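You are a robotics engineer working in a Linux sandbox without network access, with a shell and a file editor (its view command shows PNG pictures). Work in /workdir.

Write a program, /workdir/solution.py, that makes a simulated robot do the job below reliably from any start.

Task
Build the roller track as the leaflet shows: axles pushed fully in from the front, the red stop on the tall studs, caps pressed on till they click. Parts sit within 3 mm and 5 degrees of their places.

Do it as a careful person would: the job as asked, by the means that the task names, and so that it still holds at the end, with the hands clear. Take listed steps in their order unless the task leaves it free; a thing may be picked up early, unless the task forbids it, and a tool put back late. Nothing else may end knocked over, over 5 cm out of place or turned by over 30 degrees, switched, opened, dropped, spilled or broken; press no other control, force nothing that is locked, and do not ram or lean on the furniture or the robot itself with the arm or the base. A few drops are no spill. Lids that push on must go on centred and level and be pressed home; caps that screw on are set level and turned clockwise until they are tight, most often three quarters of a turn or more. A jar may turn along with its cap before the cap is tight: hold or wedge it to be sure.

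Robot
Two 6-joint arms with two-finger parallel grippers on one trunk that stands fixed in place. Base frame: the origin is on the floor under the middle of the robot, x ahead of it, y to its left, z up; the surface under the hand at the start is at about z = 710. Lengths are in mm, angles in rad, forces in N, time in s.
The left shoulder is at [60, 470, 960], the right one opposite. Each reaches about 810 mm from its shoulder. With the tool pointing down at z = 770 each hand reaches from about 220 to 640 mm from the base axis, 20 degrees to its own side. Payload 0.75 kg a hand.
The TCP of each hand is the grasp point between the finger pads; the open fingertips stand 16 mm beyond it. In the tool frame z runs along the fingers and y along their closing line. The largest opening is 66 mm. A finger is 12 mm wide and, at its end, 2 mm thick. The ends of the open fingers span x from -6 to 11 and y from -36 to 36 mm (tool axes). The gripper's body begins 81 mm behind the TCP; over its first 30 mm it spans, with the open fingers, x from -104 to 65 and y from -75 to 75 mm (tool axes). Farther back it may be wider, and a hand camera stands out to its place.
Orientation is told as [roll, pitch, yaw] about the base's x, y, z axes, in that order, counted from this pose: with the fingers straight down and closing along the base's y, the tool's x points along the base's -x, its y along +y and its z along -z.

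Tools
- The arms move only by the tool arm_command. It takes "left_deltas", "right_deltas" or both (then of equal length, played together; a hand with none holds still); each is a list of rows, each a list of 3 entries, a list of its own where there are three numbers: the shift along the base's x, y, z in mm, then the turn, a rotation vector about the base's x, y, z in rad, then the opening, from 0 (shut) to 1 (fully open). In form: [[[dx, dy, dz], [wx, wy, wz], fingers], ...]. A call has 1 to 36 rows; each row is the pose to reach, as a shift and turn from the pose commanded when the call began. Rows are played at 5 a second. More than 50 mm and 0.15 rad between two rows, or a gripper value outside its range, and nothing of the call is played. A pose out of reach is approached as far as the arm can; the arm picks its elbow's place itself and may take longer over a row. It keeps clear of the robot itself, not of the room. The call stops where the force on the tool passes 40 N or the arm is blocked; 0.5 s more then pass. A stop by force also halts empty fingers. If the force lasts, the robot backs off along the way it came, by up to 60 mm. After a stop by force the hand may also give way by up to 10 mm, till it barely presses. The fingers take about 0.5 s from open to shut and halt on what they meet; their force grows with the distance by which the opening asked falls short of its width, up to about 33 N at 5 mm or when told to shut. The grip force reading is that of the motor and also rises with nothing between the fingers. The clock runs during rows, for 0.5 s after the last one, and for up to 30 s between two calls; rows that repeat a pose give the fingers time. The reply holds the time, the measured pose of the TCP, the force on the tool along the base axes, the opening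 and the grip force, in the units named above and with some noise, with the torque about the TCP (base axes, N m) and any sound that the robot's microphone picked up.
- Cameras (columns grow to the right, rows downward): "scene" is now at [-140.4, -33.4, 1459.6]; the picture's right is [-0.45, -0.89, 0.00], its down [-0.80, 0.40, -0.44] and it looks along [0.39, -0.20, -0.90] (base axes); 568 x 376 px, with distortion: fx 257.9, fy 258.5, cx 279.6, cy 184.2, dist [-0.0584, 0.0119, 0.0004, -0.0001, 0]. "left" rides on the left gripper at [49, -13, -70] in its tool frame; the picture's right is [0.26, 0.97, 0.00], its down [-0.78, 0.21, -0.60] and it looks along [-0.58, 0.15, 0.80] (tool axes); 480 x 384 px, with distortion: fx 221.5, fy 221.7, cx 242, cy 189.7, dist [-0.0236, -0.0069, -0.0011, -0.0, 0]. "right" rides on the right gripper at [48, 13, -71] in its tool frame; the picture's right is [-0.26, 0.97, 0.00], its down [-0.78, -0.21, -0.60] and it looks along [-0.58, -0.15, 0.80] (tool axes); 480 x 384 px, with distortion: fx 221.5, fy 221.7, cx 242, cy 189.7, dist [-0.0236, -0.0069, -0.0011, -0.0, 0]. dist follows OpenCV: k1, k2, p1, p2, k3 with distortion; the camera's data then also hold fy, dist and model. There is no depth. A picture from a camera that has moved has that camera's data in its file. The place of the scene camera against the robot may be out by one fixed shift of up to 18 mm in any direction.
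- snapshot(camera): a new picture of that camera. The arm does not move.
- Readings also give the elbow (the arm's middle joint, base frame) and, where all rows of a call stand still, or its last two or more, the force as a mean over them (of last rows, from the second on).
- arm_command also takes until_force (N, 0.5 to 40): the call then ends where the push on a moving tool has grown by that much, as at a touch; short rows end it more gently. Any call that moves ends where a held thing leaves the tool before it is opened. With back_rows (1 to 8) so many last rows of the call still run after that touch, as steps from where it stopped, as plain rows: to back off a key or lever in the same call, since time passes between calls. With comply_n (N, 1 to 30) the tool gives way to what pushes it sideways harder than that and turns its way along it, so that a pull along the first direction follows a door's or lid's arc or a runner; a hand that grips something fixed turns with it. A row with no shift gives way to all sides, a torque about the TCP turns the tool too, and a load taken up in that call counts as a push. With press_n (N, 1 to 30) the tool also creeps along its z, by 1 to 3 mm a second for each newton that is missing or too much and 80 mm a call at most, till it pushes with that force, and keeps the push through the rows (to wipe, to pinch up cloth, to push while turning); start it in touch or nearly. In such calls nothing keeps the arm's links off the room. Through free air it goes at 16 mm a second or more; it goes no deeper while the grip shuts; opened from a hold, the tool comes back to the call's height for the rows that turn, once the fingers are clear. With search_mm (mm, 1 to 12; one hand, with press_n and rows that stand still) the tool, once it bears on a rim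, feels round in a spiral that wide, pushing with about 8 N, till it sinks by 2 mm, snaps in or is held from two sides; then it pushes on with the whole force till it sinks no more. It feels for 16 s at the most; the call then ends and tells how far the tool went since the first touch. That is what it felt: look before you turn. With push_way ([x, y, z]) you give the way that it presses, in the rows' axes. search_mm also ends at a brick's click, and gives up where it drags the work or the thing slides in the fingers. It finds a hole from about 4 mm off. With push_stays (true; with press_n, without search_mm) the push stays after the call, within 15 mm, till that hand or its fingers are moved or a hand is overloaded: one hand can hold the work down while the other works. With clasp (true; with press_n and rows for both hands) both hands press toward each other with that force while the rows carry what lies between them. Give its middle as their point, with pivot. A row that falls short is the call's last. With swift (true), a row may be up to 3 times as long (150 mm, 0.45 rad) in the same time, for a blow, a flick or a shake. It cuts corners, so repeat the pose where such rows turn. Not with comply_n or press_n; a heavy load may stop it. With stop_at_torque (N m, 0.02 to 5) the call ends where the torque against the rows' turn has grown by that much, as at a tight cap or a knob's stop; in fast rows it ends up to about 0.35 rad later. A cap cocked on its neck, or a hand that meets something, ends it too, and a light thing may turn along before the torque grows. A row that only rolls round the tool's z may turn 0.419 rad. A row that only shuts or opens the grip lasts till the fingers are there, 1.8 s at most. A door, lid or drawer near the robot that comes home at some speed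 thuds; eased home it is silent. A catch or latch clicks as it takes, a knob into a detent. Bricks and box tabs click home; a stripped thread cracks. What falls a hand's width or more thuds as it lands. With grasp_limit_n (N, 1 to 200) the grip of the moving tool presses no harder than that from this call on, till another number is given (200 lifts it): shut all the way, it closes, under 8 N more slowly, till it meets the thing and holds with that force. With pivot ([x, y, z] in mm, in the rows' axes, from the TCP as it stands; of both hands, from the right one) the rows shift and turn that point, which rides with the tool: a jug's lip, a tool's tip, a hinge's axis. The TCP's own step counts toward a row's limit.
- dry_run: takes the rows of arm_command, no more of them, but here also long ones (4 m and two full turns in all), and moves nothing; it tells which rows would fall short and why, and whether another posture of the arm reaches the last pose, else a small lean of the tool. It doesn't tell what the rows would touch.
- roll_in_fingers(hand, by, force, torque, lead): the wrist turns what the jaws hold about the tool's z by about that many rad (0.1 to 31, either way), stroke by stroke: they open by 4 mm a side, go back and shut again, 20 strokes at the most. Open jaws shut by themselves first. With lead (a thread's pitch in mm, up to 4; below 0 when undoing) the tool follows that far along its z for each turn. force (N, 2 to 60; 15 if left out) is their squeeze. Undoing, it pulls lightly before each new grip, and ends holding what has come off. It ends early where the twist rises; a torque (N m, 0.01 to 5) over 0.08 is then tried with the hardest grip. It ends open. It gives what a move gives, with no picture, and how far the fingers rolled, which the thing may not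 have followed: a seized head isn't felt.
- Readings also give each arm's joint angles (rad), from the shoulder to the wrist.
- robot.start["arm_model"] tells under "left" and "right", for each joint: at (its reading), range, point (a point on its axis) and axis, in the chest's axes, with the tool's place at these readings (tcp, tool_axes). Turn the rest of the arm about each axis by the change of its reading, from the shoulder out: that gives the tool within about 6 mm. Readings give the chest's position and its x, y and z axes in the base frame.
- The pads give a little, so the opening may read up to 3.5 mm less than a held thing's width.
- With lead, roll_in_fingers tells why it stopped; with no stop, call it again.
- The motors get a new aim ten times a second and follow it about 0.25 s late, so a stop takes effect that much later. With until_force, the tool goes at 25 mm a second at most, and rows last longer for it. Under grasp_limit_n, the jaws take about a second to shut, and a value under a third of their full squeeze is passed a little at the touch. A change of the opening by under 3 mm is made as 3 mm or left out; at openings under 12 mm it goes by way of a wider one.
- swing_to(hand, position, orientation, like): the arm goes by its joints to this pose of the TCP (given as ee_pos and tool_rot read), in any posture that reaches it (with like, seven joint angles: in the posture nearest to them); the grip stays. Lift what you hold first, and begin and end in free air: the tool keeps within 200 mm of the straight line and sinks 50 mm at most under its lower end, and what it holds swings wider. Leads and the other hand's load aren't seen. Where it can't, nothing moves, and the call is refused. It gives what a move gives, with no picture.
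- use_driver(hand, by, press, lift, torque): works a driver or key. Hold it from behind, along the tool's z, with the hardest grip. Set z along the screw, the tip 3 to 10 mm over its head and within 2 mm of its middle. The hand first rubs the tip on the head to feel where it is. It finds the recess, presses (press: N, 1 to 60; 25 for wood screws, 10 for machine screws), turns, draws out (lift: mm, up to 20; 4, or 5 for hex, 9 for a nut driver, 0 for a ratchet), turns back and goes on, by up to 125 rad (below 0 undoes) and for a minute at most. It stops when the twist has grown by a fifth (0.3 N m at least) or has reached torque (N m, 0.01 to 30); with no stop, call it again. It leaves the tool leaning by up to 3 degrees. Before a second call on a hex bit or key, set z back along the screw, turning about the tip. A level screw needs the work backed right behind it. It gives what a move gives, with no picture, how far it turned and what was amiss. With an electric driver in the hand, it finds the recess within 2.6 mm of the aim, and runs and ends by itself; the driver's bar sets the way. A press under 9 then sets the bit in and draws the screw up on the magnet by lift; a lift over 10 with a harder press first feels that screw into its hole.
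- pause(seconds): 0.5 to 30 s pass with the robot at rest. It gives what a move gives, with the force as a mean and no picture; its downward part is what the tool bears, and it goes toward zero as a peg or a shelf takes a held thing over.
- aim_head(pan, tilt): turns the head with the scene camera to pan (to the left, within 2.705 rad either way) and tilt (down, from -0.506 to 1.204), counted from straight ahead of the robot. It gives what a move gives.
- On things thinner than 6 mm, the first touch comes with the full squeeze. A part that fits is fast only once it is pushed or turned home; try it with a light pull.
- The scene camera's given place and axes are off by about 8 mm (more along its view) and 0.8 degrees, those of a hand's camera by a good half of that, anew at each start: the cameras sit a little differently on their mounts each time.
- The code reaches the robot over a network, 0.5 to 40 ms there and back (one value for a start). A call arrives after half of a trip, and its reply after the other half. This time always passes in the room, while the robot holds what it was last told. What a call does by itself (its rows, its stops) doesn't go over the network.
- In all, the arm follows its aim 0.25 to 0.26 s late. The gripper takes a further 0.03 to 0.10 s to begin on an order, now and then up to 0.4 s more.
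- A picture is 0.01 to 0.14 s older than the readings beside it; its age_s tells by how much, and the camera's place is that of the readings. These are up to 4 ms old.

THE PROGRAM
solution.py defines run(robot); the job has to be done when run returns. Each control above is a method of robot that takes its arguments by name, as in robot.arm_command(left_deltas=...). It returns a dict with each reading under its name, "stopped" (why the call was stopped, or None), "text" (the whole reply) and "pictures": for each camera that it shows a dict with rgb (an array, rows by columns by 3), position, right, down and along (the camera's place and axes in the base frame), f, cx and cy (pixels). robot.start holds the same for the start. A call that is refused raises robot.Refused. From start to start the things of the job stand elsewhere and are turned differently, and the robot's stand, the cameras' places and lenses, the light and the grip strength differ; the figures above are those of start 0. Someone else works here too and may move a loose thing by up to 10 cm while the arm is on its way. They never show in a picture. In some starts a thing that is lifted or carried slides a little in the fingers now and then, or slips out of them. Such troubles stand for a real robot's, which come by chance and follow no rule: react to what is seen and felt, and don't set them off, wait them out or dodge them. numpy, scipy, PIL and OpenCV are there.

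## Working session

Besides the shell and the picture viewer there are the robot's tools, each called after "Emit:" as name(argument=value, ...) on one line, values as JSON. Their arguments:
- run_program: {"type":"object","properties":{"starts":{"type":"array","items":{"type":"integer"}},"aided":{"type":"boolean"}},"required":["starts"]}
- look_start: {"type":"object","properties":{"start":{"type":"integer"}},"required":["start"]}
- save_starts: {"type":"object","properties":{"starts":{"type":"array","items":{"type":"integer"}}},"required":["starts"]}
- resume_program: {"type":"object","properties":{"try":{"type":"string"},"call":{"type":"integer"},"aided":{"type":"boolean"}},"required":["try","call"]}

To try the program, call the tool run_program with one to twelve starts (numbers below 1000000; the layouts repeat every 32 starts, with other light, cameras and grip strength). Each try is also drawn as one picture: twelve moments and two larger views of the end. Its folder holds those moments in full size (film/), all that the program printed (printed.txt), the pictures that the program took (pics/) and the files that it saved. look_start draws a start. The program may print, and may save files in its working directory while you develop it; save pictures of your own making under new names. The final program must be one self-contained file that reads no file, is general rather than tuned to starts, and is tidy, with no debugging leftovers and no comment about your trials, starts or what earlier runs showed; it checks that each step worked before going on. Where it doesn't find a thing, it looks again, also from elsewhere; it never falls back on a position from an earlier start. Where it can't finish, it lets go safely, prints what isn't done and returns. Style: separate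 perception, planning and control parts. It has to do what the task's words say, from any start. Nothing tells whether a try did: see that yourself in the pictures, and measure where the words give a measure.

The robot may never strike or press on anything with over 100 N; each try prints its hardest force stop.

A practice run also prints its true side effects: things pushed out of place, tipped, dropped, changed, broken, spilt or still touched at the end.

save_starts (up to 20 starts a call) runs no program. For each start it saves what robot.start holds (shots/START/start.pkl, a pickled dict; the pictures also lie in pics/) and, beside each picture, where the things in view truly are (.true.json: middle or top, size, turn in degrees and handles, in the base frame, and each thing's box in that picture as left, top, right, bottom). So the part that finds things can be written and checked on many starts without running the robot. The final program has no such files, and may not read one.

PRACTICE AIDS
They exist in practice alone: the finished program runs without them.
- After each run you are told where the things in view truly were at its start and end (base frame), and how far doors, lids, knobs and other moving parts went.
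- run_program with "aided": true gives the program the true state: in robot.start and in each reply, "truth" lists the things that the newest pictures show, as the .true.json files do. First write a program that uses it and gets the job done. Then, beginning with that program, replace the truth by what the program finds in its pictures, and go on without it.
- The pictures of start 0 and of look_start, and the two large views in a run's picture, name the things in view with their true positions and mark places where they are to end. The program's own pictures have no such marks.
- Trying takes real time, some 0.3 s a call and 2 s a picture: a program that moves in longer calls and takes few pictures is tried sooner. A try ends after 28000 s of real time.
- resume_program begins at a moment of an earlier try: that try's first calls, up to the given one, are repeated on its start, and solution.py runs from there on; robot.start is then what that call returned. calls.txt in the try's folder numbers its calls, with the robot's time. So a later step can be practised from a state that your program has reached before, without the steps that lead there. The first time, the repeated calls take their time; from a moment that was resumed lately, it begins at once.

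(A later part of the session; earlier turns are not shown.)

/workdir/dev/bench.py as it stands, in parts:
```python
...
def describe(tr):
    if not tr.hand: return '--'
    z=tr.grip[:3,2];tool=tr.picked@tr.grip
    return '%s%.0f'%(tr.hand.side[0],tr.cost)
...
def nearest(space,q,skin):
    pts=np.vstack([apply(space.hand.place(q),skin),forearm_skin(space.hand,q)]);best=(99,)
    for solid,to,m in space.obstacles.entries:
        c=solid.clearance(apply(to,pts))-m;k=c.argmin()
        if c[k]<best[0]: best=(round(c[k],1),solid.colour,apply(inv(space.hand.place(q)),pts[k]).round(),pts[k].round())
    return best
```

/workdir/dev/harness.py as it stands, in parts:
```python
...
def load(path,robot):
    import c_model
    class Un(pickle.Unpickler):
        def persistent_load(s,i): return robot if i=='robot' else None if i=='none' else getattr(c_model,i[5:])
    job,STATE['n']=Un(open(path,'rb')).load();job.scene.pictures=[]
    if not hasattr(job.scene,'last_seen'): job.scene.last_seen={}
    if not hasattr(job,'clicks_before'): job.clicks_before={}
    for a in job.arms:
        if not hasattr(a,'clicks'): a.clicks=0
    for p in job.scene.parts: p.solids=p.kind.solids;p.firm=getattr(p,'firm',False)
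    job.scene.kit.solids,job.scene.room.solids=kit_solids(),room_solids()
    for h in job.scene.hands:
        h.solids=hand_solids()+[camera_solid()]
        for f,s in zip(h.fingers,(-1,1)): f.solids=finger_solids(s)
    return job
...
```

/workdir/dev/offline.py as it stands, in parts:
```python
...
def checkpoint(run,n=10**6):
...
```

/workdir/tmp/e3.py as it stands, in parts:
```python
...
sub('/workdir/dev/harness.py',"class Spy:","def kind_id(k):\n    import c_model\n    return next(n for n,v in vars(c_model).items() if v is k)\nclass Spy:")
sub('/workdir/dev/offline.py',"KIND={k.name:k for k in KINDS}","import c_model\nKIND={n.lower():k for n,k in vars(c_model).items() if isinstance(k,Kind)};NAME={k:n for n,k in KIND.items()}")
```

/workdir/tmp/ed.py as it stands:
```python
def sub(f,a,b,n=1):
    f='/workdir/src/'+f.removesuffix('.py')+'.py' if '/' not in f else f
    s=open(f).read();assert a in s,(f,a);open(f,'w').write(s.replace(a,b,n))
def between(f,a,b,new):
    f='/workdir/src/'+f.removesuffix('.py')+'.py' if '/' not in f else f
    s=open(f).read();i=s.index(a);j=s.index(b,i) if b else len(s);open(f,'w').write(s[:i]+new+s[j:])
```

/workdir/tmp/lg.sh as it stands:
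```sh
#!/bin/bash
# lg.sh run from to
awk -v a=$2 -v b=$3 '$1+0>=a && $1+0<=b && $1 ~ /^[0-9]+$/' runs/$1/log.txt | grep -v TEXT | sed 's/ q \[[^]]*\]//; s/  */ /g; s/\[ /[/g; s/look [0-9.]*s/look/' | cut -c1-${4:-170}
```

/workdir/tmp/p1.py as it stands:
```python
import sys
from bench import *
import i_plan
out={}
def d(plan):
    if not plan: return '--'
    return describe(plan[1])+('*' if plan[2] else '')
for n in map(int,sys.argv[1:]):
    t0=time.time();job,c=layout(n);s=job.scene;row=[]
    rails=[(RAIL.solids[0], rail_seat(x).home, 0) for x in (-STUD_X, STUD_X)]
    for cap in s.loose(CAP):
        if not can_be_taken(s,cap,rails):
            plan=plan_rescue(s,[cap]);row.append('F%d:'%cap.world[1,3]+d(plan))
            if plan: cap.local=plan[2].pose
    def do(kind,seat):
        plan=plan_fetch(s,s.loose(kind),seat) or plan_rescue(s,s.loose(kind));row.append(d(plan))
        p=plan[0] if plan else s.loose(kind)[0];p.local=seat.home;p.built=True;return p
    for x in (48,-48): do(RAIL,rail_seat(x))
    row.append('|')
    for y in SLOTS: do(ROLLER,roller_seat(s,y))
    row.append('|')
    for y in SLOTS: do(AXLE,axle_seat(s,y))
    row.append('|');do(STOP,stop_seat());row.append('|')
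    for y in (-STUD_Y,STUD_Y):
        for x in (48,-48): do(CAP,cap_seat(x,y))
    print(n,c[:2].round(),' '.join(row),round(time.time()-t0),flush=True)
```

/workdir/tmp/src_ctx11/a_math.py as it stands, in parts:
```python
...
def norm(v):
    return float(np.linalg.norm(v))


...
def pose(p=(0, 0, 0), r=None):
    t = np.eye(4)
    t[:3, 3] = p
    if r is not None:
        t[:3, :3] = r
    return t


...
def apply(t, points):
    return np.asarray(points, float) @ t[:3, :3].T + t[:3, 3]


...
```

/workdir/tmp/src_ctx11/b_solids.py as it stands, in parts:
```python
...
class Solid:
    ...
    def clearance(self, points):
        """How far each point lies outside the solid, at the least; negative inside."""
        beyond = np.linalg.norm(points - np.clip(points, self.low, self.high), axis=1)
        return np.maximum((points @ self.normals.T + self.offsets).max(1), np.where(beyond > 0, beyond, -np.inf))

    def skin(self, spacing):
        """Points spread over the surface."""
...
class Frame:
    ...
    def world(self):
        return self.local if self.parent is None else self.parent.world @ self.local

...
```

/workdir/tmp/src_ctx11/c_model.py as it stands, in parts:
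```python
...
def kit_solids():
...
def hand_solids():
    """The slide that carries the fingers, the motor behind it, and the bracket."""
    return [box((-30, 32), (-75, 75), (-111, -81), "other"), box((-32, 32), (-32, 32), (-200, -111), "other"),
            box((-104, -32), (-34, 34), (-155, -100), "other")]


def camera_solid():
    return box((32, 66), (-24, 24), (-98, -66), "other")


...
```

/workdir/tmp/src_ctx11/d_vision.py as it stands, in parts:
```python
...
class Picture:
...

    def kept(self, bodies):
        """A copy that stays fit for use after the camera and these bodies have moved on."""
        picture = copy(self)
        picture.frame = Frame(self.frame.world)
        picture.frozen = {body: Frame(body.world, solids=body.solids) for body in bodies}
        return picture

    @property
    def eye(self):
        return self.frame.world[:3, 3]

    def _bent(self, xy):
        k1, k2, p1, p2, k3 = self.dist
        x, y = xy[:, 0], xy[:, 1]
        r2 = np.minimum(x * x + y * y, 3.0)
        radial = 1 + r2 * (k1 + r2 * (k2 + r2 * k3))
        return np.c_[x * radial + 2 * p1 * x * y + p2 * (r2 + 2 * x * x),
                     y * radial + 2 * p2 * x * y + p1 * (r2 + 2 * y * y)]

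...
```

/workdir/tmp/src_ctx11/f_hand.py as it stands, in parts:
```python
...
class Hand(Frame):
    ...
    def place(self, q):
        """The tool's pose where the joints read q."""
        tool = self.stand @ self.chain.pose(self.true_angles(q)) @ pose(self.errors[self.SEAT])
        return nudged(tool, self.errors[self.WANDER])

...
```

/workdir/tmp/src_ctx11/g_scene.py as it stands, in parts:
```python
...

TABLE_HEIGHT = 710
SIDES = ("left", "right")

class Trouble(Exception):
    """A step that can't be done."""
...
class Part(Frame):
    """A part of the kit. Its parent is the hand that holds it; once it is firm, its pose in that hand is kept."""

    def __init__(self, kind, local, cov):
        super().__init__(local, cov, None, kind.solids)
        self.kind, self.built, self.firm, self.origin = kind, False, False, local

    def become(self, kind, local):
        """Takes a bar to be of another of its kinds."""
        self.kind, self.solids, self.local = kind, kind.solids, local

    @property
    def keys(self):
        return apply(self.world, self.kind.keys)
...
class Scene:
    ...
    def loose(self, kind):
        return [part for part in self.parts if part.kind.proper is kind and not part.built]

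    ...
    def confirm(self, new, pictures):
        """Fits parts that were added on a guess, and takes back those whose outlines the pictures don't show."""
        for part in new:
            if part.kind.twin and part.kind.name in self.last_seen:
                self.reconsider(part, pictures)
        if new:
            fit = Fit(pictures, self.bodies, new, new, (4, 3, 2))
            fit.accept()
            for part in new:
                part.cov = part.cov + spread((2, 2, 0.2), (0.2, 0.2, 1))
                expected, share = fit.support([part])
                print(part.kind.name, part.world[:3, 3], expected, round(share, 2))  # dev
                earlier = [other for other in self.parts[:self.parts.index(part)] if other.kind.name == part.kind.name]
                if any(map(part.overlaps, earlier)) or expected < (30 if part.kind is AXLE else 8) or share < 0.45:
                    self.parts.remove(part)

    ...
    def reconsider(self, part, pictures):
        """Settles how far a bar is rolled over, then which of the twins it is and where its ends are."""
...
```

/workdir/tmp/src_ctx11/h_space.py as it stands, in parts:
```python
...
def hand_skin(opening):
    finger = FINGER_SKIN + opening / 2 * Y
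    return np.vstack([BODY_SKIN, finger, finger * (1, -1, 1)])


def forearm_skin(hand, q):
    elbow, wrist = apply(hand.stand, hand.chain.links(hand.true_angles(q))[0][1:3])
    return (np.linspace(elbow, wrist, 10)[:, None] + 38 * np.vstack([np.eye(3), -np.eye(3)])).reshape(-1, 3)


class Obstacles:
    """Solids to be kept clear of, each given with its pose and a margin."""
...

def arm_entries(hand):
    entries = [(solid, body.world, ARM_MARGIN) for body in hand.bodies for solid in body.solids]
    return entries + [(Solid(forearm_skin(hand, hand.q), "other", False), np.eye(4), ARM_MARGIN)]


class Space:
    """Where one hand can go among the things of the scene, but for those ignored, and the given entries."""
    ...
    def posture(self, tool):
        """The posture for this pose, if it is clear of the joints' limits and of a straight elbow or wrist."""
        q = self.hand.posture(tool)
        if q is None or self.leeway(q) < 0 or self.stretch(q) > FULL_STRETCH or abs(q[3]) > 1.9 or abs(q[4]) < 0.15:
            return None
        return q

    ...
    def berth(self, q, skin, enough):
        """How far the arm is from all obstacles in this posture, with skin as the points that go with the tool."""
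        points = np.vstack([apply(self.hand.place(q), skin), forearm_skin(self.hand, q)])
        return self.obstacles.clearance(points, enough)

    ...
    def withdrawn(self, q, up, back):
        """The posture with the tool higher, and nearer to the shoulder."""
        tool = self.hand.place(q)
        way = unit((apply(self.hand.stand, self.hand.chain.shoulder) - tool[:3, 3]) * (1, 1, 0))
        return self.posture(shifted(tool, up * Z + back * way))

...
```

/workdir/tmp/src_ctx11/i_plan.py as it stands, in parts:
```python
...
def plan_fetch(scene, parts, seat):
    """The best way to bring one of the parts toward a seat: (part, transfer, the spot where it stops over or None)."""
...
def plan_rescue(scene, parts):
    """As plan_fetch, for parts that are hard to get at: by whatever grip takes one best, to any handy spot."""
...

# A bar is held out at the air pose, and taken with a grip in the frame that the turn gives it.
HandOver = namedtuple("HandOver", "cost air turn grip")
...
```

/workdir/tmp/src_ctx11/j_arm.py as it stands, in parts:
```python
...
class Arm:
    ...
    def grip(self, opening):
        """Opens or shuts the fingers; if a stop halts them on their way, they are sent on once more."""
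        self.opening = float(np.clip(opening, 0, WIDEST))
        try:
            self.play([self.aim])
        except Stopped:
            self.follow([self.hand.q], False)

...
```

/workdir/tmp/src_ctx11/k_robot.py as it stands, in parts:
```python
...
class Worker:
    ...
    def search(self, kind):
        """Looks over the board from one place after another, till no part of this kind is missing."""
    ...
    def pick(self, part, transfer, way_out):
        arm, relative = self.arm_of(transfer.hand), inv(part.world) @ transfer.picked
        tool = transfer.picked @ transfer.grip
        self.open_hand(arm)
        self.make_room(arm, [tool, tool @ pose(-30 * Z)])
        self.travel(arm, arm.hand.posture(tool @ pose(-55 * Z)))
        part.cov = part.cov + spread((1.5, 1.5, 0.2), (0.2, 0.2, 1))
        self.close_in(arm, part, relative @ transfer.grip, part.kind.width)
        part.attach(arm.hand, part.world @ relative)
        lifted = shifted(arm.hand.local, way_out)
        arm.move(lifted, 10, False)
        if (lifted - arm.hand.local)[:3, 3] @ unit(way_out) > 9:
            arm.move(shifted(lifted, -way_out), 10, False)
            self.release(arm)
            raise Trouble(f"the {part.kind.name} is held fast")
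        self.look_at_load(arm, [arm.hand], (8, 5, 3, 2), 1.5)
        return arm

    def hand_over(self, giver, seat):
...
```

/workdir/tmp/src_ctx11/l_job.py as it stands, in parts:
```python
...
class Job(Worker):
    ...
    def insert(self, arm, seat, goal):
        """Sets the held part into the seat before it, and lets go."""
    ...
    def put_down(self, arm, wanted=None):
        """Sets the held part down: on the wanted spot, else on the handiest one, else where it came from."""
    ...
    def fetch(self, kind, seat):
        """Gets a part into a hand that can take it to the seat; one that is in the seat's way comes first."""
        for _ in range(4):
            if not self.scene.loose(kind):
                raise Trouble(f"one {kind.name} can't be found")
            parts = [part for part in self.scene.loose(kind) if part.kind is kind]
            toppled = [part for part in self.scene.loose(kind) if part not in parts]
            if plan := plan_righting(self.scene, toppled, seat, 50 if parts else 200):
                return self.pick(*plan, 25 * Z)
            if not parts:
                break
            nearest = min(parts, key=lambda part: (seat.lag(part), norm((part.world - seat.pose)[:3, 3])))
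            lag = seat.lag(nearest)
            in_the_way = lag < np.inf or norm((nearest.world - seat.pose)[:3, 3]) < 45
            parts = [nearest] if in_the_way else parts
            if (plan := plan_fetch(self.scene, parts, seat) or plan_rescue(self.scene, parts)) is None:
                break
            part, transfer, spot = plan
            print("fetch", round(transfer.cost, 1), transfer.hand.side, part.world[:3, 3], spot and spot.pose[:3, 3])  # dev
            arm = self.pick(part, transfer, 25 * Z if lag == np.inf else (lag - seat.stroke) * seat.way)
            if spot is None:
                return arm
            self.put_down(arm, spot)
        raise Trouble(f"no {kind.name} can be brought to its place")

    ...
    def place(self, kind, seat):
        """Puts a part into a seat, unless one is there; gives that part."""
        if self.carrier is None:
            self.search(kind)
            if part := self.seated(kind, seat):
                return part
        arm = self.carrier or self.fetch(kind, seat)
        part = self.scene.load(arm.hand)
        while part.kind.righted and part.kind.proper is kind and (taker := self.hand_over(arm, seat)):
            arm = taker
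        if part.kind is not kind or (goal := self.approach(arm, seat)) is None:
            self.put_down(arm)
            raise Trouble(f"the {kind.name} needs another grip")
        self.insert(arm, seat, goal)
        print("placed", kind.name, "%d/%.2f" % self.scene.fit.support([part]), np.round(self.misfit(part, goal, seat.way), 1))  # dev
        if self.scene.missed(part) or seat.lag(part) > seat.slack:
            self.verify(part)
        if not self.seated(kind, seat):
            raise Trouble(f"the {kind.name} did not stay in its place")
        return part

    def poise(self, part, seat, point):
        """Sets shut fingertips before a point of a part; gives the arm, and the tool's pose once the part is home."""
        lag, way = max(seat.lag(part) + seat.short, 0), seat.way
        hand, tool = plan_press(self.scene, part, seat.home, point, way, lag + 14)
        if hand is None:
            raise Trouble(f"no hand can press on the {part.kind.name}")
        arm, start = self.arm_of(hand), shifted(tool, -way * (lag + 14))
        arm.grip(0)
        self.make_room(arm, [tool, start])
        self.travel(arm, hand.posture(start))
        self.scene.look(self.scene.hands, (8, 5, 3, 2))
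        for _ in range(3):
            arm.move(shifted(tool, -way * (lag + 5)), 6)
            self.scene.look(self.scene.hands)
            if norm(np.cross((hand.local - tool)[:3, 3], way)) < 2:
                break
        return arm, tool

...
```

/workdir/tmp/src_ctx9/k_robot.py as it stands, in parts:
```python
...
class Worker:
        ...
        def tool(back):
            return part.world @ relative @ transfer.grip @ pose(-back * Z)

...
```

```bash
cd /workdir; python3 - <<'E'
import sys;sys.path.insert(0,'tmp')
from ed import *
sub('c_model','box((-104, -32), (-34, 34), (-155, -100), "other")','box((-104, -32), (-34, 34), (-155, -96), "other")')
sub('h_space','''def arm_entries(hand):''','''# The tips of the kit's teeth and studs, which are thin enough to pass between the points of a skin.
SPIKES = np.array([np.r_[solid.centre[:2], solid.high[2]] for solid in kit_solids() if solid.high[2] > 40])
BODY = Obstacles([(solid, np.eye(4), 3) for solid in hand_solids() + [camera_solid()]])


def arm_entries(hand):''')
sub('h_space','''        points = np.vstack([apply(self.hand.place(q), skin), forearm_skin(self.hand, q)])
        return self.obstacles.clearance(points, enough)''','''        tool = self.hand.place(q)
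        points = np.vstack([apply(tool, skin), forearm_skin(self.hand, q)])
        return self.obstacles.clearance(points, BODY.clearance(apply(inv(tool), SPIKES), enough))''')
E
(PYTHONPATH=$PYTHONPATH:tmp:dev python3 tmp/p1.py 0 1 2 14 17 3 > tmp/p1c.txt 2>&1 &  PYTHONPATH=$PYTHONPATH:tmp:dev python3 tmp/p1.py 9 19 10 5 12 7 > tmp/p1d.txt 2>&1; wait); cat tmp/p1c.txt tmp/p1d.txt;  bash tmp/lg.sh 041_start291 41 52 120
```

```text
0 [ 468. -256.] r2 r2 | r0 r3 r6 r6 r8 r15 | r0 r0 r0 r0 r1 r1 | r3 | r6 r8 r12 l11 22
1 [ 418. -104.] r3 r5 | r6 l3* l11 l6 l4 l3 | r3 r3 r3 r4 r6 r10 | r5 | l2* l2* l3 l3 56
2 [ 418. -256.] r2 r5 | r0 r2 r3 r4 r5 r9 | r4 r3 r3 r3 r3 r3 | r1 | r3 r5 r8 l8 28
14 [ 418. -206.] r2 r5 | r1 r4 r7 r8 r9 l6 | r4 r3 r3 r3 r3 r4 | r2 | r6 r9 l9 l4 28
17 [ 418. -154.] r2 r5 | r3 r7 l0* l12 l7 l6 | r4 r3 r3 r3 r4 r6 | r4 | l2* l1* l6 l5 63
3 [ 518. -206.] F176:r13* r6 r2 | r3 r8 l2* l4* l6* l12* | r0 r0 r0 r0 r0 r1 | r10 | r2 l10* l12* l17 69
9 [ 518. -156.] r8 r3 | r7 l1* l1* l2* l3* l15 | r1 r0 r0 r0 r1 r2 | r15 | l6* l8* l15 l16 70
19 [ 518. -104.] r10 r4 | r13 l0* l0* l5* l11 l10 | r1 r0 r0 r1 r3 r4 | r22 | l5* l6* l9 l10 81
10 [468. -56.] r8 r3 | l5* l5* l9 l5 l4 l3 | r1 r0 r0 r1 r3 r5 | r14 | l1* l1* l3 l4 46
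5 [ 468. -106.] r6 r2 | r9 l3* l3* l11 l6 l7 | r1 r0 r0 r0 r1 r3 | r12 | l1* l2* l6 l6 63
12 [ 468. -156.] r4 r2 | r4 r10 l1* l1* l11 l10 | r1 r0 r0 r0 r1 r2 | r7 | l4* l3* l9 l9 61
7 [ 468. -204.] r3 r2 | r2 r5 r11 r12 l2* l16 | r1 r0 r0 r1 r1 r1 | r5 | r15 l6* l13 l13 37
 41 82.4 look kit 268/0.79 r [-0.6 -0.3 -0.8 0. -0. -0.1]
 41 82.4 target cap 12/1.00 [0.2 0.8 -0.2]
 43 84.6 move r 3 miss [0.2 -1.5 -2.4 -0.1 0.2 0. ] F [-6.9, -4.2, 3.0] w 30.0
 44 84.6 look kit 214/0.71 r [0.3 0.8 0.2 0.1 -0.1 0. ]
 44 84.6 close 13/1.00 [-2.2 -4.3 2.3]
 45 85.5 move r 1 miss [1. -0.7 -0.3 0.1 0.1 -0.3] F [-6.9, -3.8, 3.6] w 30.0
 46 85.5 look kit 192/0.55 r [-0.9 -0.4 -0.6 0. 0.2 0.4]
 46 85.5 close 13/0.85 [0.3 -0.7 -1. ]
 48 87.6 move r 3 miss [-0.1 0.8 0.9 -0.1 -0.2 0.1] F [7.8, 4.8, -4.5] w 17.1
 49 87.6 look kit 332/0.83 r [0.5 -0.6 0.7 0. -0.1 -0.2] cap [-0.7 -0.3 -0.6 0.2 -0. -0.2] 30/0.80
 49 87.6 approach 9.2
 50 93.3 move r 23 miss [-1.4 1.2 -2.2 0. 0.3 0.2] F [-4.7, 0.3, 3.2] w 17.1
 51 99.1 move l 24 miss [0. 1. -2.5 0.3 0.3 0. ] F [-3.0, 7.3, 0.9] w 66.0
```

```bash
cd /workdir; diff -r src tmp/src_ctx11 -x __pycache__; cat > tmp/c3.py <<'E'
from bench import *
job=checkpoint('041_start291',24);s=job.scene
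cap=min(s.loose(CAP),key=lambda p:p.world[1,3])
for k in range(4):
    s.setbacks=k
    part,tr,spot=plan_rescue(s,[cap]);tool=tr.picked@tr.grip
    sp=Space(s,tr.hand,(),[cap])
    print(k,describe(tr),tool[:3,2]*100,tool[:3,0]*100,[round(BODY.clearance(apply(inv(tool@pose(-b*Z)),SPIKES),30),1) for b in (0,6,15,28,55)],nearest(sp,tr.hand.posture(tool),hand_skin(30)))
E
PYTHONPATH=$PYTHONPATH:tmp:dev python3 tmp/c3.py
```

```text
diff -r -x __pycache__ src/c_model.py tmp/src_ctx11/c_model.py
53c53
<             box((-104, -32), (-34, 34), (-155, -96), "other")]
---
>             box((-104, -32), (-34, 34), (-155, -100), "other")]
diff -r -x __pycache__ src/h_space.py tmp/src_ctx11/h_space.py
42,46d41
< # The tips of the kit's teeth and studs, which are thin enough to pass between the points of a skin.
< SPIKES = np.array([np.r_[solid.centre[:2], solid.high[2]] for solid in kit_solids() if solid.high[2] > 40])
< BODY = Obstacles([(solid, np.eye(4), 3) for solid in hand_solids() + [camera_solid()]])
< 
< 
87,89c82,83
<         tool = self.hand.place(q)
<         points = np.vstack([apply(tool, skin), forearm_skin(self.hand, q)])
<         return self.obstacles.clearance(points, BODY.clearance(apply(inv(tool), SPIKES), enough))
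---
>         points = np.vstack([apply(self.hand.place(q), skin), forearm_skin(self.hand, q)])
>         return self.obstacles.clearance(points, enough)
0 r19 [ 47.4  32.2 -81.9] [-68.2 -45.3 -57.4] [np.float64(2.7), np.float64(8.6), np.float64(8.6), np.float64(12.9), np.float64(26.2)] (np.float64(4.1), 'black', array([ 41., -15., -62.]), array([ 29., 123.,  51.]))
1 r20 [ 47.4  32.2 -81.9] [-68.2 -45.3 -57.4] [np.float64(2.7), np.float64(8.6), np.float64(8.6), np.float64(12.9), np.float64(26.2)] (np.float64(4.1), 'black', array([ 41., -15., -62.]), array([ 29., 123.,  51.]))
2 r23 [ 47.4  32.2 -81.9] [-68.2 -45.3 -57.4] [np.float64(2.7), np.float64(8.6), np.float64(8.6), np.float64(12.9), np.float64(26.2)] (np.float64(4.1), 'black', array([ 41., -15., -62.]), array([ 29., 123.,  51.]))
3 r22 [ 47.4  32.2 -81.9] [-68.2 -45.3 -57.4] [np.float64(2.7), np.float64(8.6), np.float64(8.6), np.float64(12.9), np.float64(26.2)] (np.float64(4.1), 'black', array([ 41., -15., -62.]), array([ 29., 123.,  51.]))
```

```bash
cd /workdir; cat > tmp/c4.py <<'E'
import glob,re,numpy as np
A,B=[],[]
for f in sorted(glob.glob('runs/0[34]*/printed.txt')):
    if f[5:8]<'033': continue
    k=0
    for l in open(f):
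        if ' target ' in l: k=0
        m=re.search(r' close \S+ \[([^\]]*)\]',l)
        if m:
            v=np.linalg.norm(list(map(float,m.group(1).split())));(B if k else A).append((round(v,1),f[5:17],l.split()[0]));k+=1
for X in (A,B):
    v=np.array([x[0] for x in X]);print(len(v),np.percentile(v,[50,90,99,99.7]),sorted(X)[-8:])
E
python3 tmp/c4.py | sed 's/np.float64//g'; ls runs/040_*/ | head -12; cat dev/harness.py | head -70
```

```text
runs/040_start256/:
calls.pkl
calls.txt
ck
film
film.png
fit
log.txt
looks.pkl
pics
printed.txt
solution.py
"""Dev wrapper: logs every call, overlays of every fit, checkpoints."""
import os;os.environ['OPENBLAS_NUM_THREADS']='1'
import sys,pickle,time,os,io,traceback,builtins,json
sys.path[:0]=['/workdir/src','/workdir/dev']
import numpy as np,cv2
import g_scene,d_vision,viz,j_arm
from g_scene import *
np.set_printoptions(precision=1,suppress=True,linewidth=220)
LOG=open('log.txt','w',buffering=1);CALLS=[];STATE=dict(n=0,t=0,truth=None,draw=True,job=None);CPU0=time.process_time()
def say(*a): builtins._print('%4d %6.1f'%(STATE['n'],STATE['t']),*a,file=LOG)
if not hasattr(builtins,'_print'): builtins._print=builtins.print
for m in list(sys.modules.values()):
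    if getattr(m,'__file__',None) and '/workdir/src' in m.__file__: m.print=say
def kind_id(k):
    import c_model
    return next(n for n,v in vars(c_model).items() if v is k)
class Spy:
    def __init__(s,robot): s.robot=robot;s.start=robot.start;s.Refused=robot.Refused;STATE['t']=robot.start.get('time',0)
    def __getattr__(s,name):
        f=getattr(s.robot,name)
        def call(**k):
            r=f(**k);STATE['n']+=1
            if 'time' in r: STATE['t']=r['time']
            if 'truth' in r: STATE['truth']=r['truth']
            if name=='snapshot': STATE['shots']=STATE.get('shots',0)+1
            if name!='snapshot':
                CALLS.append((STATE['n'],name,k,{a:b for a,b in r.items() if a not in('pictures','truth')}))
                if r.get('stopped'): say('STOPPED',name,r['stopped'])
            for l in r.get('text','').split('\n'):
                if l and not l.startswith(('time','left_','right_','left joints','right joints','chest','head pan')) and (name!='snapshot' or 'heard' in l): say('TEXT',name,l[:200])
            return r
        return call
def show(scene,tag=''):
    if not STATE['draw'] or scene.fit is None: return
    os.makedirs('fit',exist_ok=True)
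    ims=[viz.draw(e,1.5,text='%d %s'%(STATE['n'],tag)) for e in scene.fit.edges]
    if ims: viz.montage(ims,len(ims),'fit/%04d.jpg'%STATE['n'])
def wrap(cls,name,after):
    f=getattr(cls,name)
    def g(s,*a,**k):
        t=time.process_time();r=f(s,*a,**k);after(s,r,time.process_time()-t,*a,**k);return r
    setattr(cls,name,g)
def d6(v): return np.r_[v[:3],v[3:]/DEG]
def after_look(s,r,dt,hands,*a,**k):
    show(s,'look');f=s.fit
    out=['%s %s'%(h.side[0],d6(h.freedom()[1]@f.total[f.slices[f.estimates.index(h)]])) for h in hands if h in f.estimates]
    out+=['%s %s %d/%.2f'%(p.kind.name,d6(f.total[f.slices[f.estimates.index(p)]]),*f.support([p])) for p in s.parts if p.parent and p in f.estimates]
    say('look %.2fs'%dt,'kit %d/%.2f'%f.support([s.kit]+s.parts),*out)
def versus(s):
    T=STATE['truth'];T=T['things'] if isinstance(T,dict) else T
    if not T: return
    for t in T:
        if 'rail' in t['name'] and abs(t['centre'][2]-755)<2:
            R=STATE.setdefault('rails',{});R[round(t['centre'][0]/30)]=t['centre']
    R=list(STATE.get('rails',{}).values())
    for p in s.parts:
        if p.parent and R:
            front=min(R);mine=min(s.built(RAIL),key=lambda r:r.world[0,3]).world[:3,3];o=np.array(front)-mine
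            c=[t for t in T if p.kind.name in t['name']]
            if c:
                t=min(c,key=lambda t:norm(np.array(t['centre'])-o-p.world[:3,3]));ax=p.world[:3,0]
                say('TRUTH true-est',np.array(t['centre'])-o-p.world[:3,3],'yaw',t['yaw'],'tilt',t['tilt'],'z',np.array(t['foot_top_z'])-o[2],'est yaw %.1f pitch %.1f z %.1f'%(np.degrees(np.arctan2(ax[1],ax[0])),np.degrees(np.arcsin(ax[2])),p.world[2,3]))
wrap(Scene,'look',after_look)
wrap(Scene,'look',lambda s,*a,**k:versus(s))
LOOKS=open('looks.pkl','wb') if not os.environ.get('OFFLINE') else None
def _pre(f):
    def g(s,hands,windows=(5,3,2),sliding=0.5):
        if LOOKS:
            f32=lambda a:np.asarray(a,np.float32)
            pickle.dump(dict(n=STATE['n']+len(hands),shot=STATE.get('shots',0),sides=[h.side for h in hands],windows=windows,sliding=sliding,Traceback (most recent call last):
  File "/workdir/tmp/c4.py", line 12, in <module>
    v=np.array([x[0] for x in X]);print(len(v),np.percentile(v,[50,90,99,99.7]),sorted(X)[-8:])
                                               ~~~~~~~~~~~~~^^^^^^^^^^^^^^^^^^^
    return _quantile_unchecked(
        a, q, axis, out, overwrite_input, method, keepdims, weights)
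    return _ureduce(a,
                    func=_quantile_ureduce_func,
    ...<5 lines>...
                    overwrite_input=overwrite_input,
                    method=method)
    r = func(a, **kwargs)
    result = _quantile(arr,
                       quantiles=q,
    ...<2 lines>...
                       out=out,
                       weights=wgt)
    slices_having_nans = np.isnan(arr[-1, ...])
                                  ~~~^^^^^^^^^
IndexError: index -1 is out of bounds for axis 0 with size 0
```

```bash
cd /workdir; sed -i 's/printed.txt/log.txt/' tmp/c4.py; python3 tmp/c4.py 2>&1 | sed 's/np.float64//g' | tail -3
```

```text
943 [ 6.1     7.1     8.158  10.6306] [((8.5), '039_start251', '1025'), ((8.6), '039_start249', '354'), ((8.7), '038_start211', '103'), ((10.2), '038_start211', '27'), ((10.3), '040_start259', '486'), ((12.2), '040_start269', '1051'), ((15.3), '041_start291', '32'), ((25.9), '041_start288', '1038')]
942 [1.1    2.     3.459  6.1531] [((4.1), '039_start240', '295'), ((4.1), '041_start288', '537'), ((4.7), '041_start300', '905'), ((5.6), '039_start231', '211'), ((6.1), '038_start211', '383'), ((6.4), '040_start269', '1053'), ((31.7), '038_start211', '29'), ((38.3), '041_start288', '1040')]
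```

```bash
cd /workdir; bash tmp/lg.sh 040_start269 1044 1058 130; echo; bash tmp/lg.sh 038_start211 22 34 130; echo; bash tmp/lg.sh 038_start211 379 386 130;
```

```text
1045 1292.9 move r 42 miss [-0.2 1. 0. -0. -0.3 0.4] F [-7.2, -2.5, 1.1] w 65.9
1046 1292.9 look kit 829/0.85 r [-0.7 0.1 -1.2 -0. 0.1 -0. ]
1046 1292.9 target cap 30/0.90 [-0.2 4. 0.2]
1047 1294.1 move r 2 miss [1. 0.3 -0.2 -0.1 -0.1 0.2] F [-8.3, -1.5, 1.2] w 65.9
1048 1294.1 look kit 624/0.76 r [0.1 0.7 -0.3 0.1 -0.1 0. ]
1048 1294.1 target cap 40/0.53 [-0.3 4. 0.2]
1050 1296.4 move r 3 miss [6.5 -0.4 6.1 -0.1 -1.4 0.5] F [-3.0, -0.7, 4.0] w 29.8
1051 1296.4 look kit 290/0.74 r [-0.6 -0.8 -1. 0.4 0. -0.1]
1051 1296.4 close 36/0.92 [4.5 -1.3 11.3]
1052 1297.7 move r 3 miss [3.6 -2.9 3.8 -0.3 -0.8 0.4] F [-3.7, -3.0, 4.3] w 30.0
1053 1297.7 look kit 237/0.67 r [0.4 0.4 0.3 -0.1 -0. -0. ]
1053 1297.7 close 37/0.68 [4.1 -2.5 4.3]
1055 1300.0 move r 3 miss [-1.3 -0.4 -4. -0.1 0.4 -0.1] F [10.5, 1.9, -6.3] w 16.9
1056 1300.0 look kit 316/0.84 r [0.1 0.3 -0.7 -0. -0. 0.1] cap [-0.1 -0. 0.2 0.1 -0. 0.1] 40/0.95
1056 1300.0 approach 1.0
1057 1303.7 move r 14 miss [-3.1 -0.2 -1.3 -0.2 0.5 -0.4] F [-6.9, -1.6, 0.4] w 16.9
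1058 1310.0 move l 23 miss [-0.4 -0.5 -0.8 0.2 0. -0.1] F [-2.8, 7.9, 0.4] w 65.9

 22 57.2 move r 21 miss [-0.1 0.4 0.6 0.4 -0.2 -0.1] F [-2.6, -2.0, 1.6] w 66.0
 23 57.2 look kit 560/0.79 r [1.8 -1.4 -0.3 0. -0.3 -0.1]
 23 57.2 target rail 240/0.68 [-0.6 4.3 -2. ]
 24 58.3 move r 2 miss [-0.5 -0.5 -0.6 -0.2 -0. -0.1] F [-3.6, -4.2, 2.2] w 66.0
 25 58.3 look kit 480/0.75 r [-0.4 -0.1 -0.3 -0.1 0. 0. ]
 25 58.3 target rail 247/0.64 [-0.5 3.5 -2.9]
 26 59.5 move r 3 miss [-1.6 0.6 -0.2 -0.2 -0. 0.2] F [-3.9, -4.7, 3.5] w 25.8
 27 59.5 register 0.01 438/0.15 [10.5 -3.7 10.4 0.1 -0.1 -0. ]
 27 59.5 register 1 282/0.19 [2.2 -49.1 7.9 -0. -0. 0. ]
 27 59.5 register 0.003 557/0.32 [11.1 5.9 22.6 -0. -0.2 0. ]
 27 59.5 register 0.03 303/0.69 [7.9 -3.9 -3.5 -0. 0.1 0. ]
 27 59.5 register 0 443/0.25 [20.2 10.3 -11.3 -0. -0.1 0. ]
 27 59.5 register right True [10.9 -9.4 0.7 -2.5 9.5 1.1] 5.3s
 27 59.5 look kit 304/0.69 r [0. 0.1 0. -0. 0.1 -0. ]
 27 59.5 close 232/0.75 [6.4 -6.3 4.8]
 28 66.8 move r 6 miss [1.5 -0.2 0.7 0. 0. -0.2] F [4.2, 5.2, -3.2] w 25.8
 29 66.8 register 0.01 297/0.66 [-4.3 15.1 27.8 0. -0. 0. ]
 29 66.8 register 1 389/0.15 [2. -50.8 11.3 -0. -0. -0. ]
 29 66.8 register 0.003 225/0.31 [-6.7 -98.2 -1.6 -0. 0. 0. ]
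 29 66.8 register 0.03 386/0.16 [2. -44.9 11.1 -0. -0. -0. ]
 29 66.8 register 0 297/0.60 [-4.7 47.8 29.3 0. -0. 0. ]
 29 66.8 register right True [7.7 1.5 22.1 -2.1 8.1 1. ] 5.8s
 29 66.8 look kit 293/0.66 r [0. 0. 0. 0. 0. 0.]
 29 66.8 close 129/0.98 [-2.9 13.4 28.6]
 31 74.9 move r 3 miss [-0.3 -2.3 -3.9 -0.5 -0.2 -0.2] F [3.8, 5.1, -5.9] w 13.9
 32 74.9 register 0.01 250/0.47 [5.1 8.3 -21.7 0. -0.1 0. ]
 32 74.9 register 1 253/0.45 [5.1 8.5 -21.8 0. -0.1 0. ]
 32 74.9 register 0.003 247/0.50 [9. -1.4 -28.7 0. -0. 0. ]
 32 74.9 register 0.03 250/0.49 [5.1 8.1 -21.9 0. -0.1 0. ]
 32 74.9 register 0 238/0.50 [5. -7.1 -21.2 0. -0.1 0. ]
 32 74.9 register right False [8.5 -0.6 21. -2.7 7.9 0.8] 5.2s
 32 74.9 look kit 427/0.34 r [0.5 1.3 0.5 0.2 -0. 0.1] rail [1.8 -0.7 0.4 0.7 2.9 -0.6] 203/0.23
 32 74.9 relocate rail 203 0.23 -> 200 0.28 score 0.56 [3.5 -0.1 -7.7] [0.4 11.8 -0.2]
 32 74.9 approach 4.1
 33 84.6 move r 17 miss [-0.4 -0.8 -2.9 -0.1 0. 0.4] F [0.0, -0.3, 1.3] w 13.9
 34 90.0 move l 19 miss [0.2 -0.2 -0.1 0.2 -0.3 -0.3] F [-2.5, 5.6, 0.7] w 66.0

 379 563.5 look kit 564/0.72 r [1.8 0.9 1. -0.4 0.1 0. ]
 379 563.5 target rail 133/0.56 [-5.4 0.2 -0.4]
 380 564.8 move r 3 miss [-0.5 0.9 1.2 0.2 -0.1 0. ] F [2.1, 0.4, 2.4] w 25.8
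 381 564.8 register 0.01 378/0.63 [2.6 0.7 2.6 -0. 0. 0. ]
 381 564.8 register 1 378/0.63 [2.6 0.6 2.5 -0. 0. 0. ]
 381 564.8 register 0.003 378/0.63 [2.6 0.6 2.5 -0. 0. 0. ]
 381 564.8 register 0.03 376/0.63 [2.6 0.7 2.5 -0. 0. 0. ]
 381 564.8 register 0 379/0.58 [2.4 -12.9 2.3 -0. 0. -0. ]
 381 564.8 register right False [1.8 -5.7 0.3 -0.9 1.4 -0.2] 5.5s
 381 564.8 look kit 418/0.49 r [0.1 -0.4 -0.3 -0.2 -0.5 -0. ]
 381 564.8 close 179/0.00 [-0.8 -1.2 7. ]
 382 571.4 move r 2 miss [1.4 1.9 0.8 0.3 -0.3 0.2] F [-4.9, -4.2, 1.4] w 25.8
 383 571.4 register 0.01 298/0.72 [2.7 0.8 2.1 -0. 0. 0. ]
 383 571.4 register 1 293/0.72 [2.7 1. 2.1 -0. 0. -0. ]
 383 571.4 register 0.003 300/0.72 [2.7 0.9 2.1 -0. 0. -0. ]
 383 571.4 register 0.03 294/0.72 [2.7 1. 2.1 -0. 0. 0. ]
 383 571.4 register 0 436/0.26 [-9.4 -67.1 8.6 0. 0. -0. ]
 383 571.4 register right True [4.4 -5.2 2.5 -1.4 2.3 -0.2] 6.1s
 383 571.4 look kit 297/0.71 r [-0. 0.1 0. -0. 0. 0. ]
 383 571.4 close 89/0.78 [4.2 3.2 3.1]
 386 580.9 move r 4 miss [1.1 0.4 1.7 -0. -0.1 -0.2] F [4.1, 4.8, -3.7] w 25.8
 386 580.9 TROUBLE 0 the fingers missed the rail
```

```bash
cd /workdir; python3 - <<'E'
import sys;sys.path.insert(0,'tmp')
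from ed import *
# 1: gauge
sub('k_robot','''            raise Trouble(f"the {part.kind.name} is held fast")
''','''            raise Trouble(f"the {part.kind.name} is held fast")
        if part.stray:
            part.gauge(arm.hand.opening)
''')
sub('g_scene','''        self.kind, self.built, self.firm, self.origin = kind, False, False, local
''','''        self.kind, self.origin, self.built, self.firm, self.stray = kind, local, False, False, False
''')
sub('g_scene','''    @property
    def keys(self):
        return apply(self.world, self.kind.keys)
''','''    def gauge(self, opening):
        """Takes a held bar to be that one of the twins whose width suits the opening of the fingers."""
        kinds = filter(None, (self.kind, self.kind.twin))
        self.become(min(kinds, key=lambda kind: abs(kind.width - PAD_GIVE - opening)), self.local)

    @property
    def keys(self):
        return apply(self.world, self.kind.keys)
''')
sub('g_scene','''TABLE_HEIGHT = 710
''','''TABLE_HEIGHT, PAD_GIVE = 710, 0.7
''')
sub('g_scene','''    """A part of the kit. Its parent is the hand that holds it; once it is firm, its pose in that hand is kept."""
''','''    """A part of the kit. Its parent is the hand that holds it; once it is firm, its pose in that hand is kept.

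    A stray is one that has been lost and found again.
    """
''')
sub('g_scene','''        for part in new:
            if part.kind.twin and part.kind.name in self.last_seen:
                self.reconsider(part, pictures)
''','''        for part in new:
            part.stray = part.kind.name in self.last_seen
            if part.stray and part.kind.twin:
                self.reconsider(part, pictures)
''')
# 2: strays first
sub('i_plan','''# A bar is held out at the air pose,''','''def plan_next(scene, parts, seat):
    """As plan_fetch. A part in the seat's way comes first, and then a stray, which may be in another seat's way."""
    nearest = min(parts, key=lambda part: (seat.lag(part), norm((part.world - seat.pose)[:3, 3])))
    in_the_way = seat.lag(nearest) < np.inf or norm((nearest.world - seat.pose)[:3, 3]) < 45
    strays = [part for part in parts if part.stray]
    for choice in [[nearest]] if in_the_way else [strays, parts] if 0 < len(strays) < len(parts) else [parts]:
        if plan := plan_fetch(scene, choice, seat) or plan_rescue(scene, choice):
            return plan
    return None


# A bar is held out at the air pose,''')
between('l_job','''            if not parts:
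                break
            nearest''','''            print("fetch"''','''            if not parts or (plan := plan_next(self.scene, parts, seat)) is None:
                break
            part, transfer, spot = plan
            lag = seat.lag(part)
''')
sub('l_job','''a hand that can take it to the seat; one that is in the seat's way comes first."""''','''a hand that can take it to the seat."""''')
sub('l_job','''        """Puts a part into a seat, unless one is there; gives that part."""
''','''        """Puts a part into a seat, unless one is there; gives that part. After some setbacks it is gripped afresh."""
        if self.carrier and self.scene.setbacks in (3, 6):
            self.put_down(self.carrier)
''')
# 3: no pressing on
sub('k_robot','''  # dev
        arm.grip(0)
        if abs(arm.hand.opening''','''  # dev
            if norm(gap(arm.hand.local, part.world @ grip)[:3]) > back + 8:
                raise Trouble(f"the hand is kept from the {part.kind.name}")
        arm.grip(0)
        if abs(arm.hand.opening''')
sub('/workdir/dev/offline.py',"p.firm=getattr(p,'firm',False)","p.firm=getattr(p,'firm',False);p.stray=getattr(p,'stray',False)")
E
sed -n '/def fetch/,/def seated/p' src/l_job.py; sed -n '/^def steps/,$p' dev/harness.py; cat src/d_vision.py | sed -n '/^class Marks/,/^def best_step/p' | head -70
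```

```text
    def fetch(self, kind, seat):
        """Gets a part into a hand that can take it to the seat."""
        for _ in range(4):
            if not self.scene.loose(kind):
                raise Trouble(f"one {kind.name} can't be found")
            parts = [part for part in self.scene.loose(kind) if part.kind is kind]
            toppled = [part for part in self.scene.loose(kind) if part not in parts]
            if plan := plan_righting(self.scene, toppled, seat, 50 if parts else 200):
                return self.pick(*plan, 25 * Z)
            if not parts or (plan := plan_next(self.scene, parts, seat)) is None:
                break
            part, transfer, spot = plan
            lag = seat.lag(part)
            print("fetch", round(transfer.cost, 1), transfer.hand.side, part.world[:3, 3], spot and spot.pose[:3, 3])  # dev
            arm = self.pick(part, transfer, 25 * Z if lag == np.inf else (lag - seat.stroke) * seat.way)
            if spot is None:
                return arm
            self.put_down(arm, spot)
        raise Trouble(f"no {kind.name} can be brought to its place")

    def seated(self, kind, seat):
def steps(robot,Job,first=None,last=99):
    k0=0
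    if robot.start.get('time',1)>0: path,k0=find_checkpoint(robot);w=load(path,robot);say('resumed',path)
    else: w=Job(robot)
    todo=[(kind,step,a,c) for _,kind,step,turns in w.stages() for c,a in enumerate(turns)]
    for k,(kind,step,a,c) in enumerate(todo):
        if k0<=k<=last and (first is None or k==0 or k in first):
            say('=== step',k,step.__name__,np.array(a))
            if reason:=w.persist(step,*a):
                say('FAILED',k,reason);builtins._print('FAILED',k,reason[:80])
                if k==0 or kind and len(w.scene.built(kind))<=c: break
            r=robot.pause(seconds=0.5);w.scene.read(r);save(w,'%s; resume call %d'%(step.__name__,STATE['n']))
            open('ck/index.txt','a').write('%d %f %d %s\n'%(STATE['n'],r['time'],k+1,(str(r['right_joint angles'])+str(r['left_joint angles'])).replace(' ','')))
    say('=== retire',w.persist(w.retire))
    return w
class Marks:
    """Points that should show a colour or, with a weight below zero, should not."""

    def __init__(self, *groups):
        """Each group is (points, name of the colour, weight of the whole group)."""
        self.points = np.vstack([points for points, _, _ in groups])
        self.colours = np.concatenate([[NAMES.index(name)] * len(points) for points, name, _ in groups])
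        self.weights = np.concatenate([[weight / len(points)] * len(points) for points, _, weight in groups])

    def score(self, maps, clouds):
        return sum(colour_map.votes(clouds, self.colours) @ self.weights for colour_map in maps)

    def best_pose(self, maps, poses, cov, rounds=5):
        """Of the poses, the one that suits the maps best, bettered by a step within cov in its axes; and its score."""
        scores = [self.score(maps, self.points @ t[:, :3, :3].transpose(0, 2, 1) + t[:, None, :3, 3])
                  for t in np.array_split(poses, len(poses) * len(self.points) // 200000 + 1)]
        t = poses[np.concatenate(scores).argmax()]
        step, best = best_step(lambda steps: self.score(maps, moved(apply(t, self.points), steps, t[:3, 3])),
                               in_axes(t, cov), rounds=rounds)
        return nudged(t, step), best


class ColourMap:
    """Tells how well a picture suits coloured points, leaving out what the given bodies hide or explain."""

    STEP = 4

    def __init__(self, picture, bodies, colours, blur=0.7, tolerance=1.0):
        self.picture = picture
        shape = (picture.size[::-1] + self.STEP // 2 - 1) // self.STEP
        depth, _, shown = (v.reshape(shape) for v in picture.cast(picture.grid(self.STEP), bodies))
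        self.depth = cv2.erode(np.minimum(depth, 1e4), np.ones((2, 2)))
        shown = cv2.resize(shown.astype(np.uint8), tuple(picture.size), interpolation=cv2.INTER_NEAREST)
        self.maps = np.zeros(picture.rgb.shape[:2] + (len(NAMES),), np.float32)
        smooth = cv2.GaussianBlur(picture.rgb, (0, 0), 0.6)
        board, plate = (likeness(smooth, NAMES.index(name)) for name in ("board", "plate"))
        for colour in np.unique(colours):
            rival = {"board": 0, "blue": plate / 2}.get(NAMES[colour], board)
            suits = likeness(smooth, colour, tolerance) * (1 - rival)
            explained = cv2.dilate((shown == colour).astype(np.uint8), np.ones((3, 3))) > 0
            self.maps[..., colour] = cv2.GaussianBlur(np.where(explained, 0, 2 * suits - 1), (0, 0), blur)

    def votes(self, points, colours):
        """For points (..., 3): from -1 (another colour) over 0 (not seen) to 1 (their colour)."""
        flat = points.reshape(-1, 3)
        pixels = self.picture.project(flat)
        column, row = np.clip(pixels.round(), 0, self.picture.size - 1).astype(int).T
        depth = self.depth[np.minimum(row // self.STEP, len(self.depth) - 1),
                           np.minimum(column // self.STEP, self.depth.shape[1] - 1)]
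        seen = self.picture.inside(pixels, 0) & (np.linalg.norm(flat - self.picture.eye, axis=1) < depth + 12)
        colours = np.broadcast_to(colours, points.shape[:-1]).ravel()
        return (self.maps[row, column, colours] * seen).reshape(points.shape[:-1])


def moved(points, steps, origin):
    """The points after each of many steps, which turn about the origin."""
    turned_points = Rotation.from_rotvec(steps[:, 3:]).as_matrix() @ (points - origin).T
    return turned_points.transpose(0, 2, 1) + origin + steps[:, None, :3]


def best_step(score, cov, count=400, rounds=5):
```

```bash
cd /workdir; echo "Part.stray=False" >> dev/harness.py; cat solution.py; for r in 041_start300 041_start291; do grep -n "DROPPED\|FAILED" runs/$r/log.txt | cut -c1-110; grep "checkpoint" runs/$r/log.txt | awk '{printf "%s:%s ", $5,$1}'; echo; done; cat tmp/t8.py
```

```text
import sys;sys.path[:0]=['/workdir/src','/workdir/dev']
from drops import *
def run(robot): main(robot, lambda r: steps(r, Drops))
95:  34   54.2 DROPPED rail 3 16 [-168.4  -12.   100.2]
458: 348  453.7 DROPPED roller 1 14 [-128.5  199.9   56.1]
804: 651  833.1 DROPPED axle 8 22 [  -4.4 -193.4  133.1]
1215:1013 1313.3 DROPPED stop 19 24 [   9.6 -134.   138. ]
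1690:1422 1713.2 FAILED 16 the stop would not go in
survey;:20 bring_forward;:21 rail;:101 rail;:155 roller;:201 roller;:240 roller;:307 roller;:400 roller;:438 roller;:477 axle;:561 axle;:637 axle;:744 axle;:819 axle;:896 axle;:1000 
248: 128  192.4 DROPPED rail 1 9 [-113.7    0.8   54.7]
576: 321  428.8 DROPPED roller 10 16 [-29.2  47.3 110.3]
1126: 658  874.4 DROPPED axle 15 28 [-82.3 -63.9 124. ]
1288: 737 1074.7 FAILED 11 no clear way was found
survey;:24 bring_forward;:65 rail;:113 rail;:195 roller;:232 roller;:277 roller;:367 roller;:433 roller;:501 roller;:568 axle;:644 
import sys;sys.path[:0]=['/workdir/dev']
from bench import *
rng=np.random.default_rng(1)
def free(s,p,t):
    pts=apply(t,p.kind.skin)
    if np.any(np.abs(t[:2,3]-(-42,0))>(158,345)): return False
    sp=Obstacles([(so,b.world,0) for b in [s.kit]+[o for o in s.parts if o is not p] for so in b.solids if so is not BOARD and so.colour!='hole'])
    return sp.clearance(pts,3)>=3
for rep in range(12):
  for n in (19,9,3,10,5,12,7,0,1,17,14,2):
    job,c=layout(n,rep);s=job.scene
    for kind in (STOP,CAP,CAP):
        job,c=layout(n,rep);s=job.scene;build(job,14 if kind is STOP else 15)
        p=s.loose(kind)[rng.integers(len(s.loose(kind)))];t0=p.world
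        while True:
            a,d=rng.uniform(0,6.3),rng.uniform(15,100);t=nudged(t0,np.r_[d*np.cos(a),d*np.sin(a),0,0,0,rng.uniform(-15,15)*DEG])
            if free(s,p,t): break
        p.local=t;seat=stop_seat() if kind is STOP else cap_seat(48,143.1)
        plan=plan_fetch(s,[p],seat);how='fetch'
        if not plan: plan=plan_rescue(s,[p]);how='rescue'
        print(n,c[:2].round(),kind.name,t[:2,3].round(),round(rotvec(t[:3,:3])[2]/DEG),how+' '+describe(plan[1]) if plan else 'NONE',flush=True)
```

Emit:
resume_program(try="runs/041_start300", call=1000)

```text
start 300: the program ran to its end; ended at 1710 s after 310 calls; force stops 0; side effects: none; picture: runs/042_start300/film.png
truly, at the start (base frame, mm): blue side rail middle [308.0, -155.0, 743.0], turned -90.0 degrees; blue side rail middle [356.0, -155.0, 743.0], turned -90.0 degrees; orange roller middle [339.0, 161.0, 737.0], turned -90.0 degrees; headed axle middle [354.0, -370.0, 734.0], turned -90.0 degrees; orange roller middle [339.0, 103.0, 737.0], turned -90.0 degrees; headed axle middle [354.0, -420.0, 734.0], turned -90.0 degrees; orange roller middle [339.0, 45.0, 737.0], turned -90.0 degrees; headed axle middle [354.0, -470.0, 734.0], turned -90.0 degrees; orange roller middle [451.0, 161.0, 737.0], turned -90.0 degrees; headed axle middle [506.0, -370.0, 734.0], turned -90.0 degrees; orange roller middle [451.0, 103.0, 737.0], turned -90.0 degrees; headed axle middle [506.0, -420.0, 734.0], turned -90.0 degrees; orange roller middle [451.0, 45.0, 737.0], turned -90.0 degrees; headed axle middle [506.0, -470.0, 734.0], turned -90.0 degrees; red end stop middle [571.0, -155.0, 733.0], turned -90.0 degrees; yellow stud cap middle [549.0, 165.0, 730.0], turned -90.0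 degrees
truly, at the end (base frame, mm): blue side rail middle [517.0, -154.0, 755.0], turned -90.0 degrees; blue side rail middle [421.0, -154.0, 755.0], turned -90.0 degrees; orange roller middle [470.0, -92.0, 763.0], turned -90.0 degrees; headed axle middle [464.0, -175.0, 764.0], turned -90.0 degrees; orange roller middle [469.0, -217.0, 763.0], turned -90.0 degrees; headed axle middle [464.0, -133.0, 764.0], turned -90.0 degrees; orange roller middle [469.0, -259.0, 763.0], turned -90.0 degrees; headed axle middle [464.0, -92.0, 764.0], turned -90.0 degrees; orange roller middle [469.0, -175.0, 763.0], turned -91.0 degrees; headed axle middle [465.0, -50.0, 764.0], turned -90.0 degrees; orange roller middle [470.0, -133.0, 763.0], turned -90.0 degrees; headed axle middle [464.0, -217.0, 764.0], turned -90.0 degrees; orange roller middle [470.0, -49.0, 763.0], turned -90.0 degrees; headed axle middle [463.0, -259.0, 764.0], turned -90.0 degrees; red end stop middle [469.0, -298.0, 787.0], turned 180.0 degrees; yellow stud cap middle [516.0, -298.0, 807.0], turned -177.0 degrees
```

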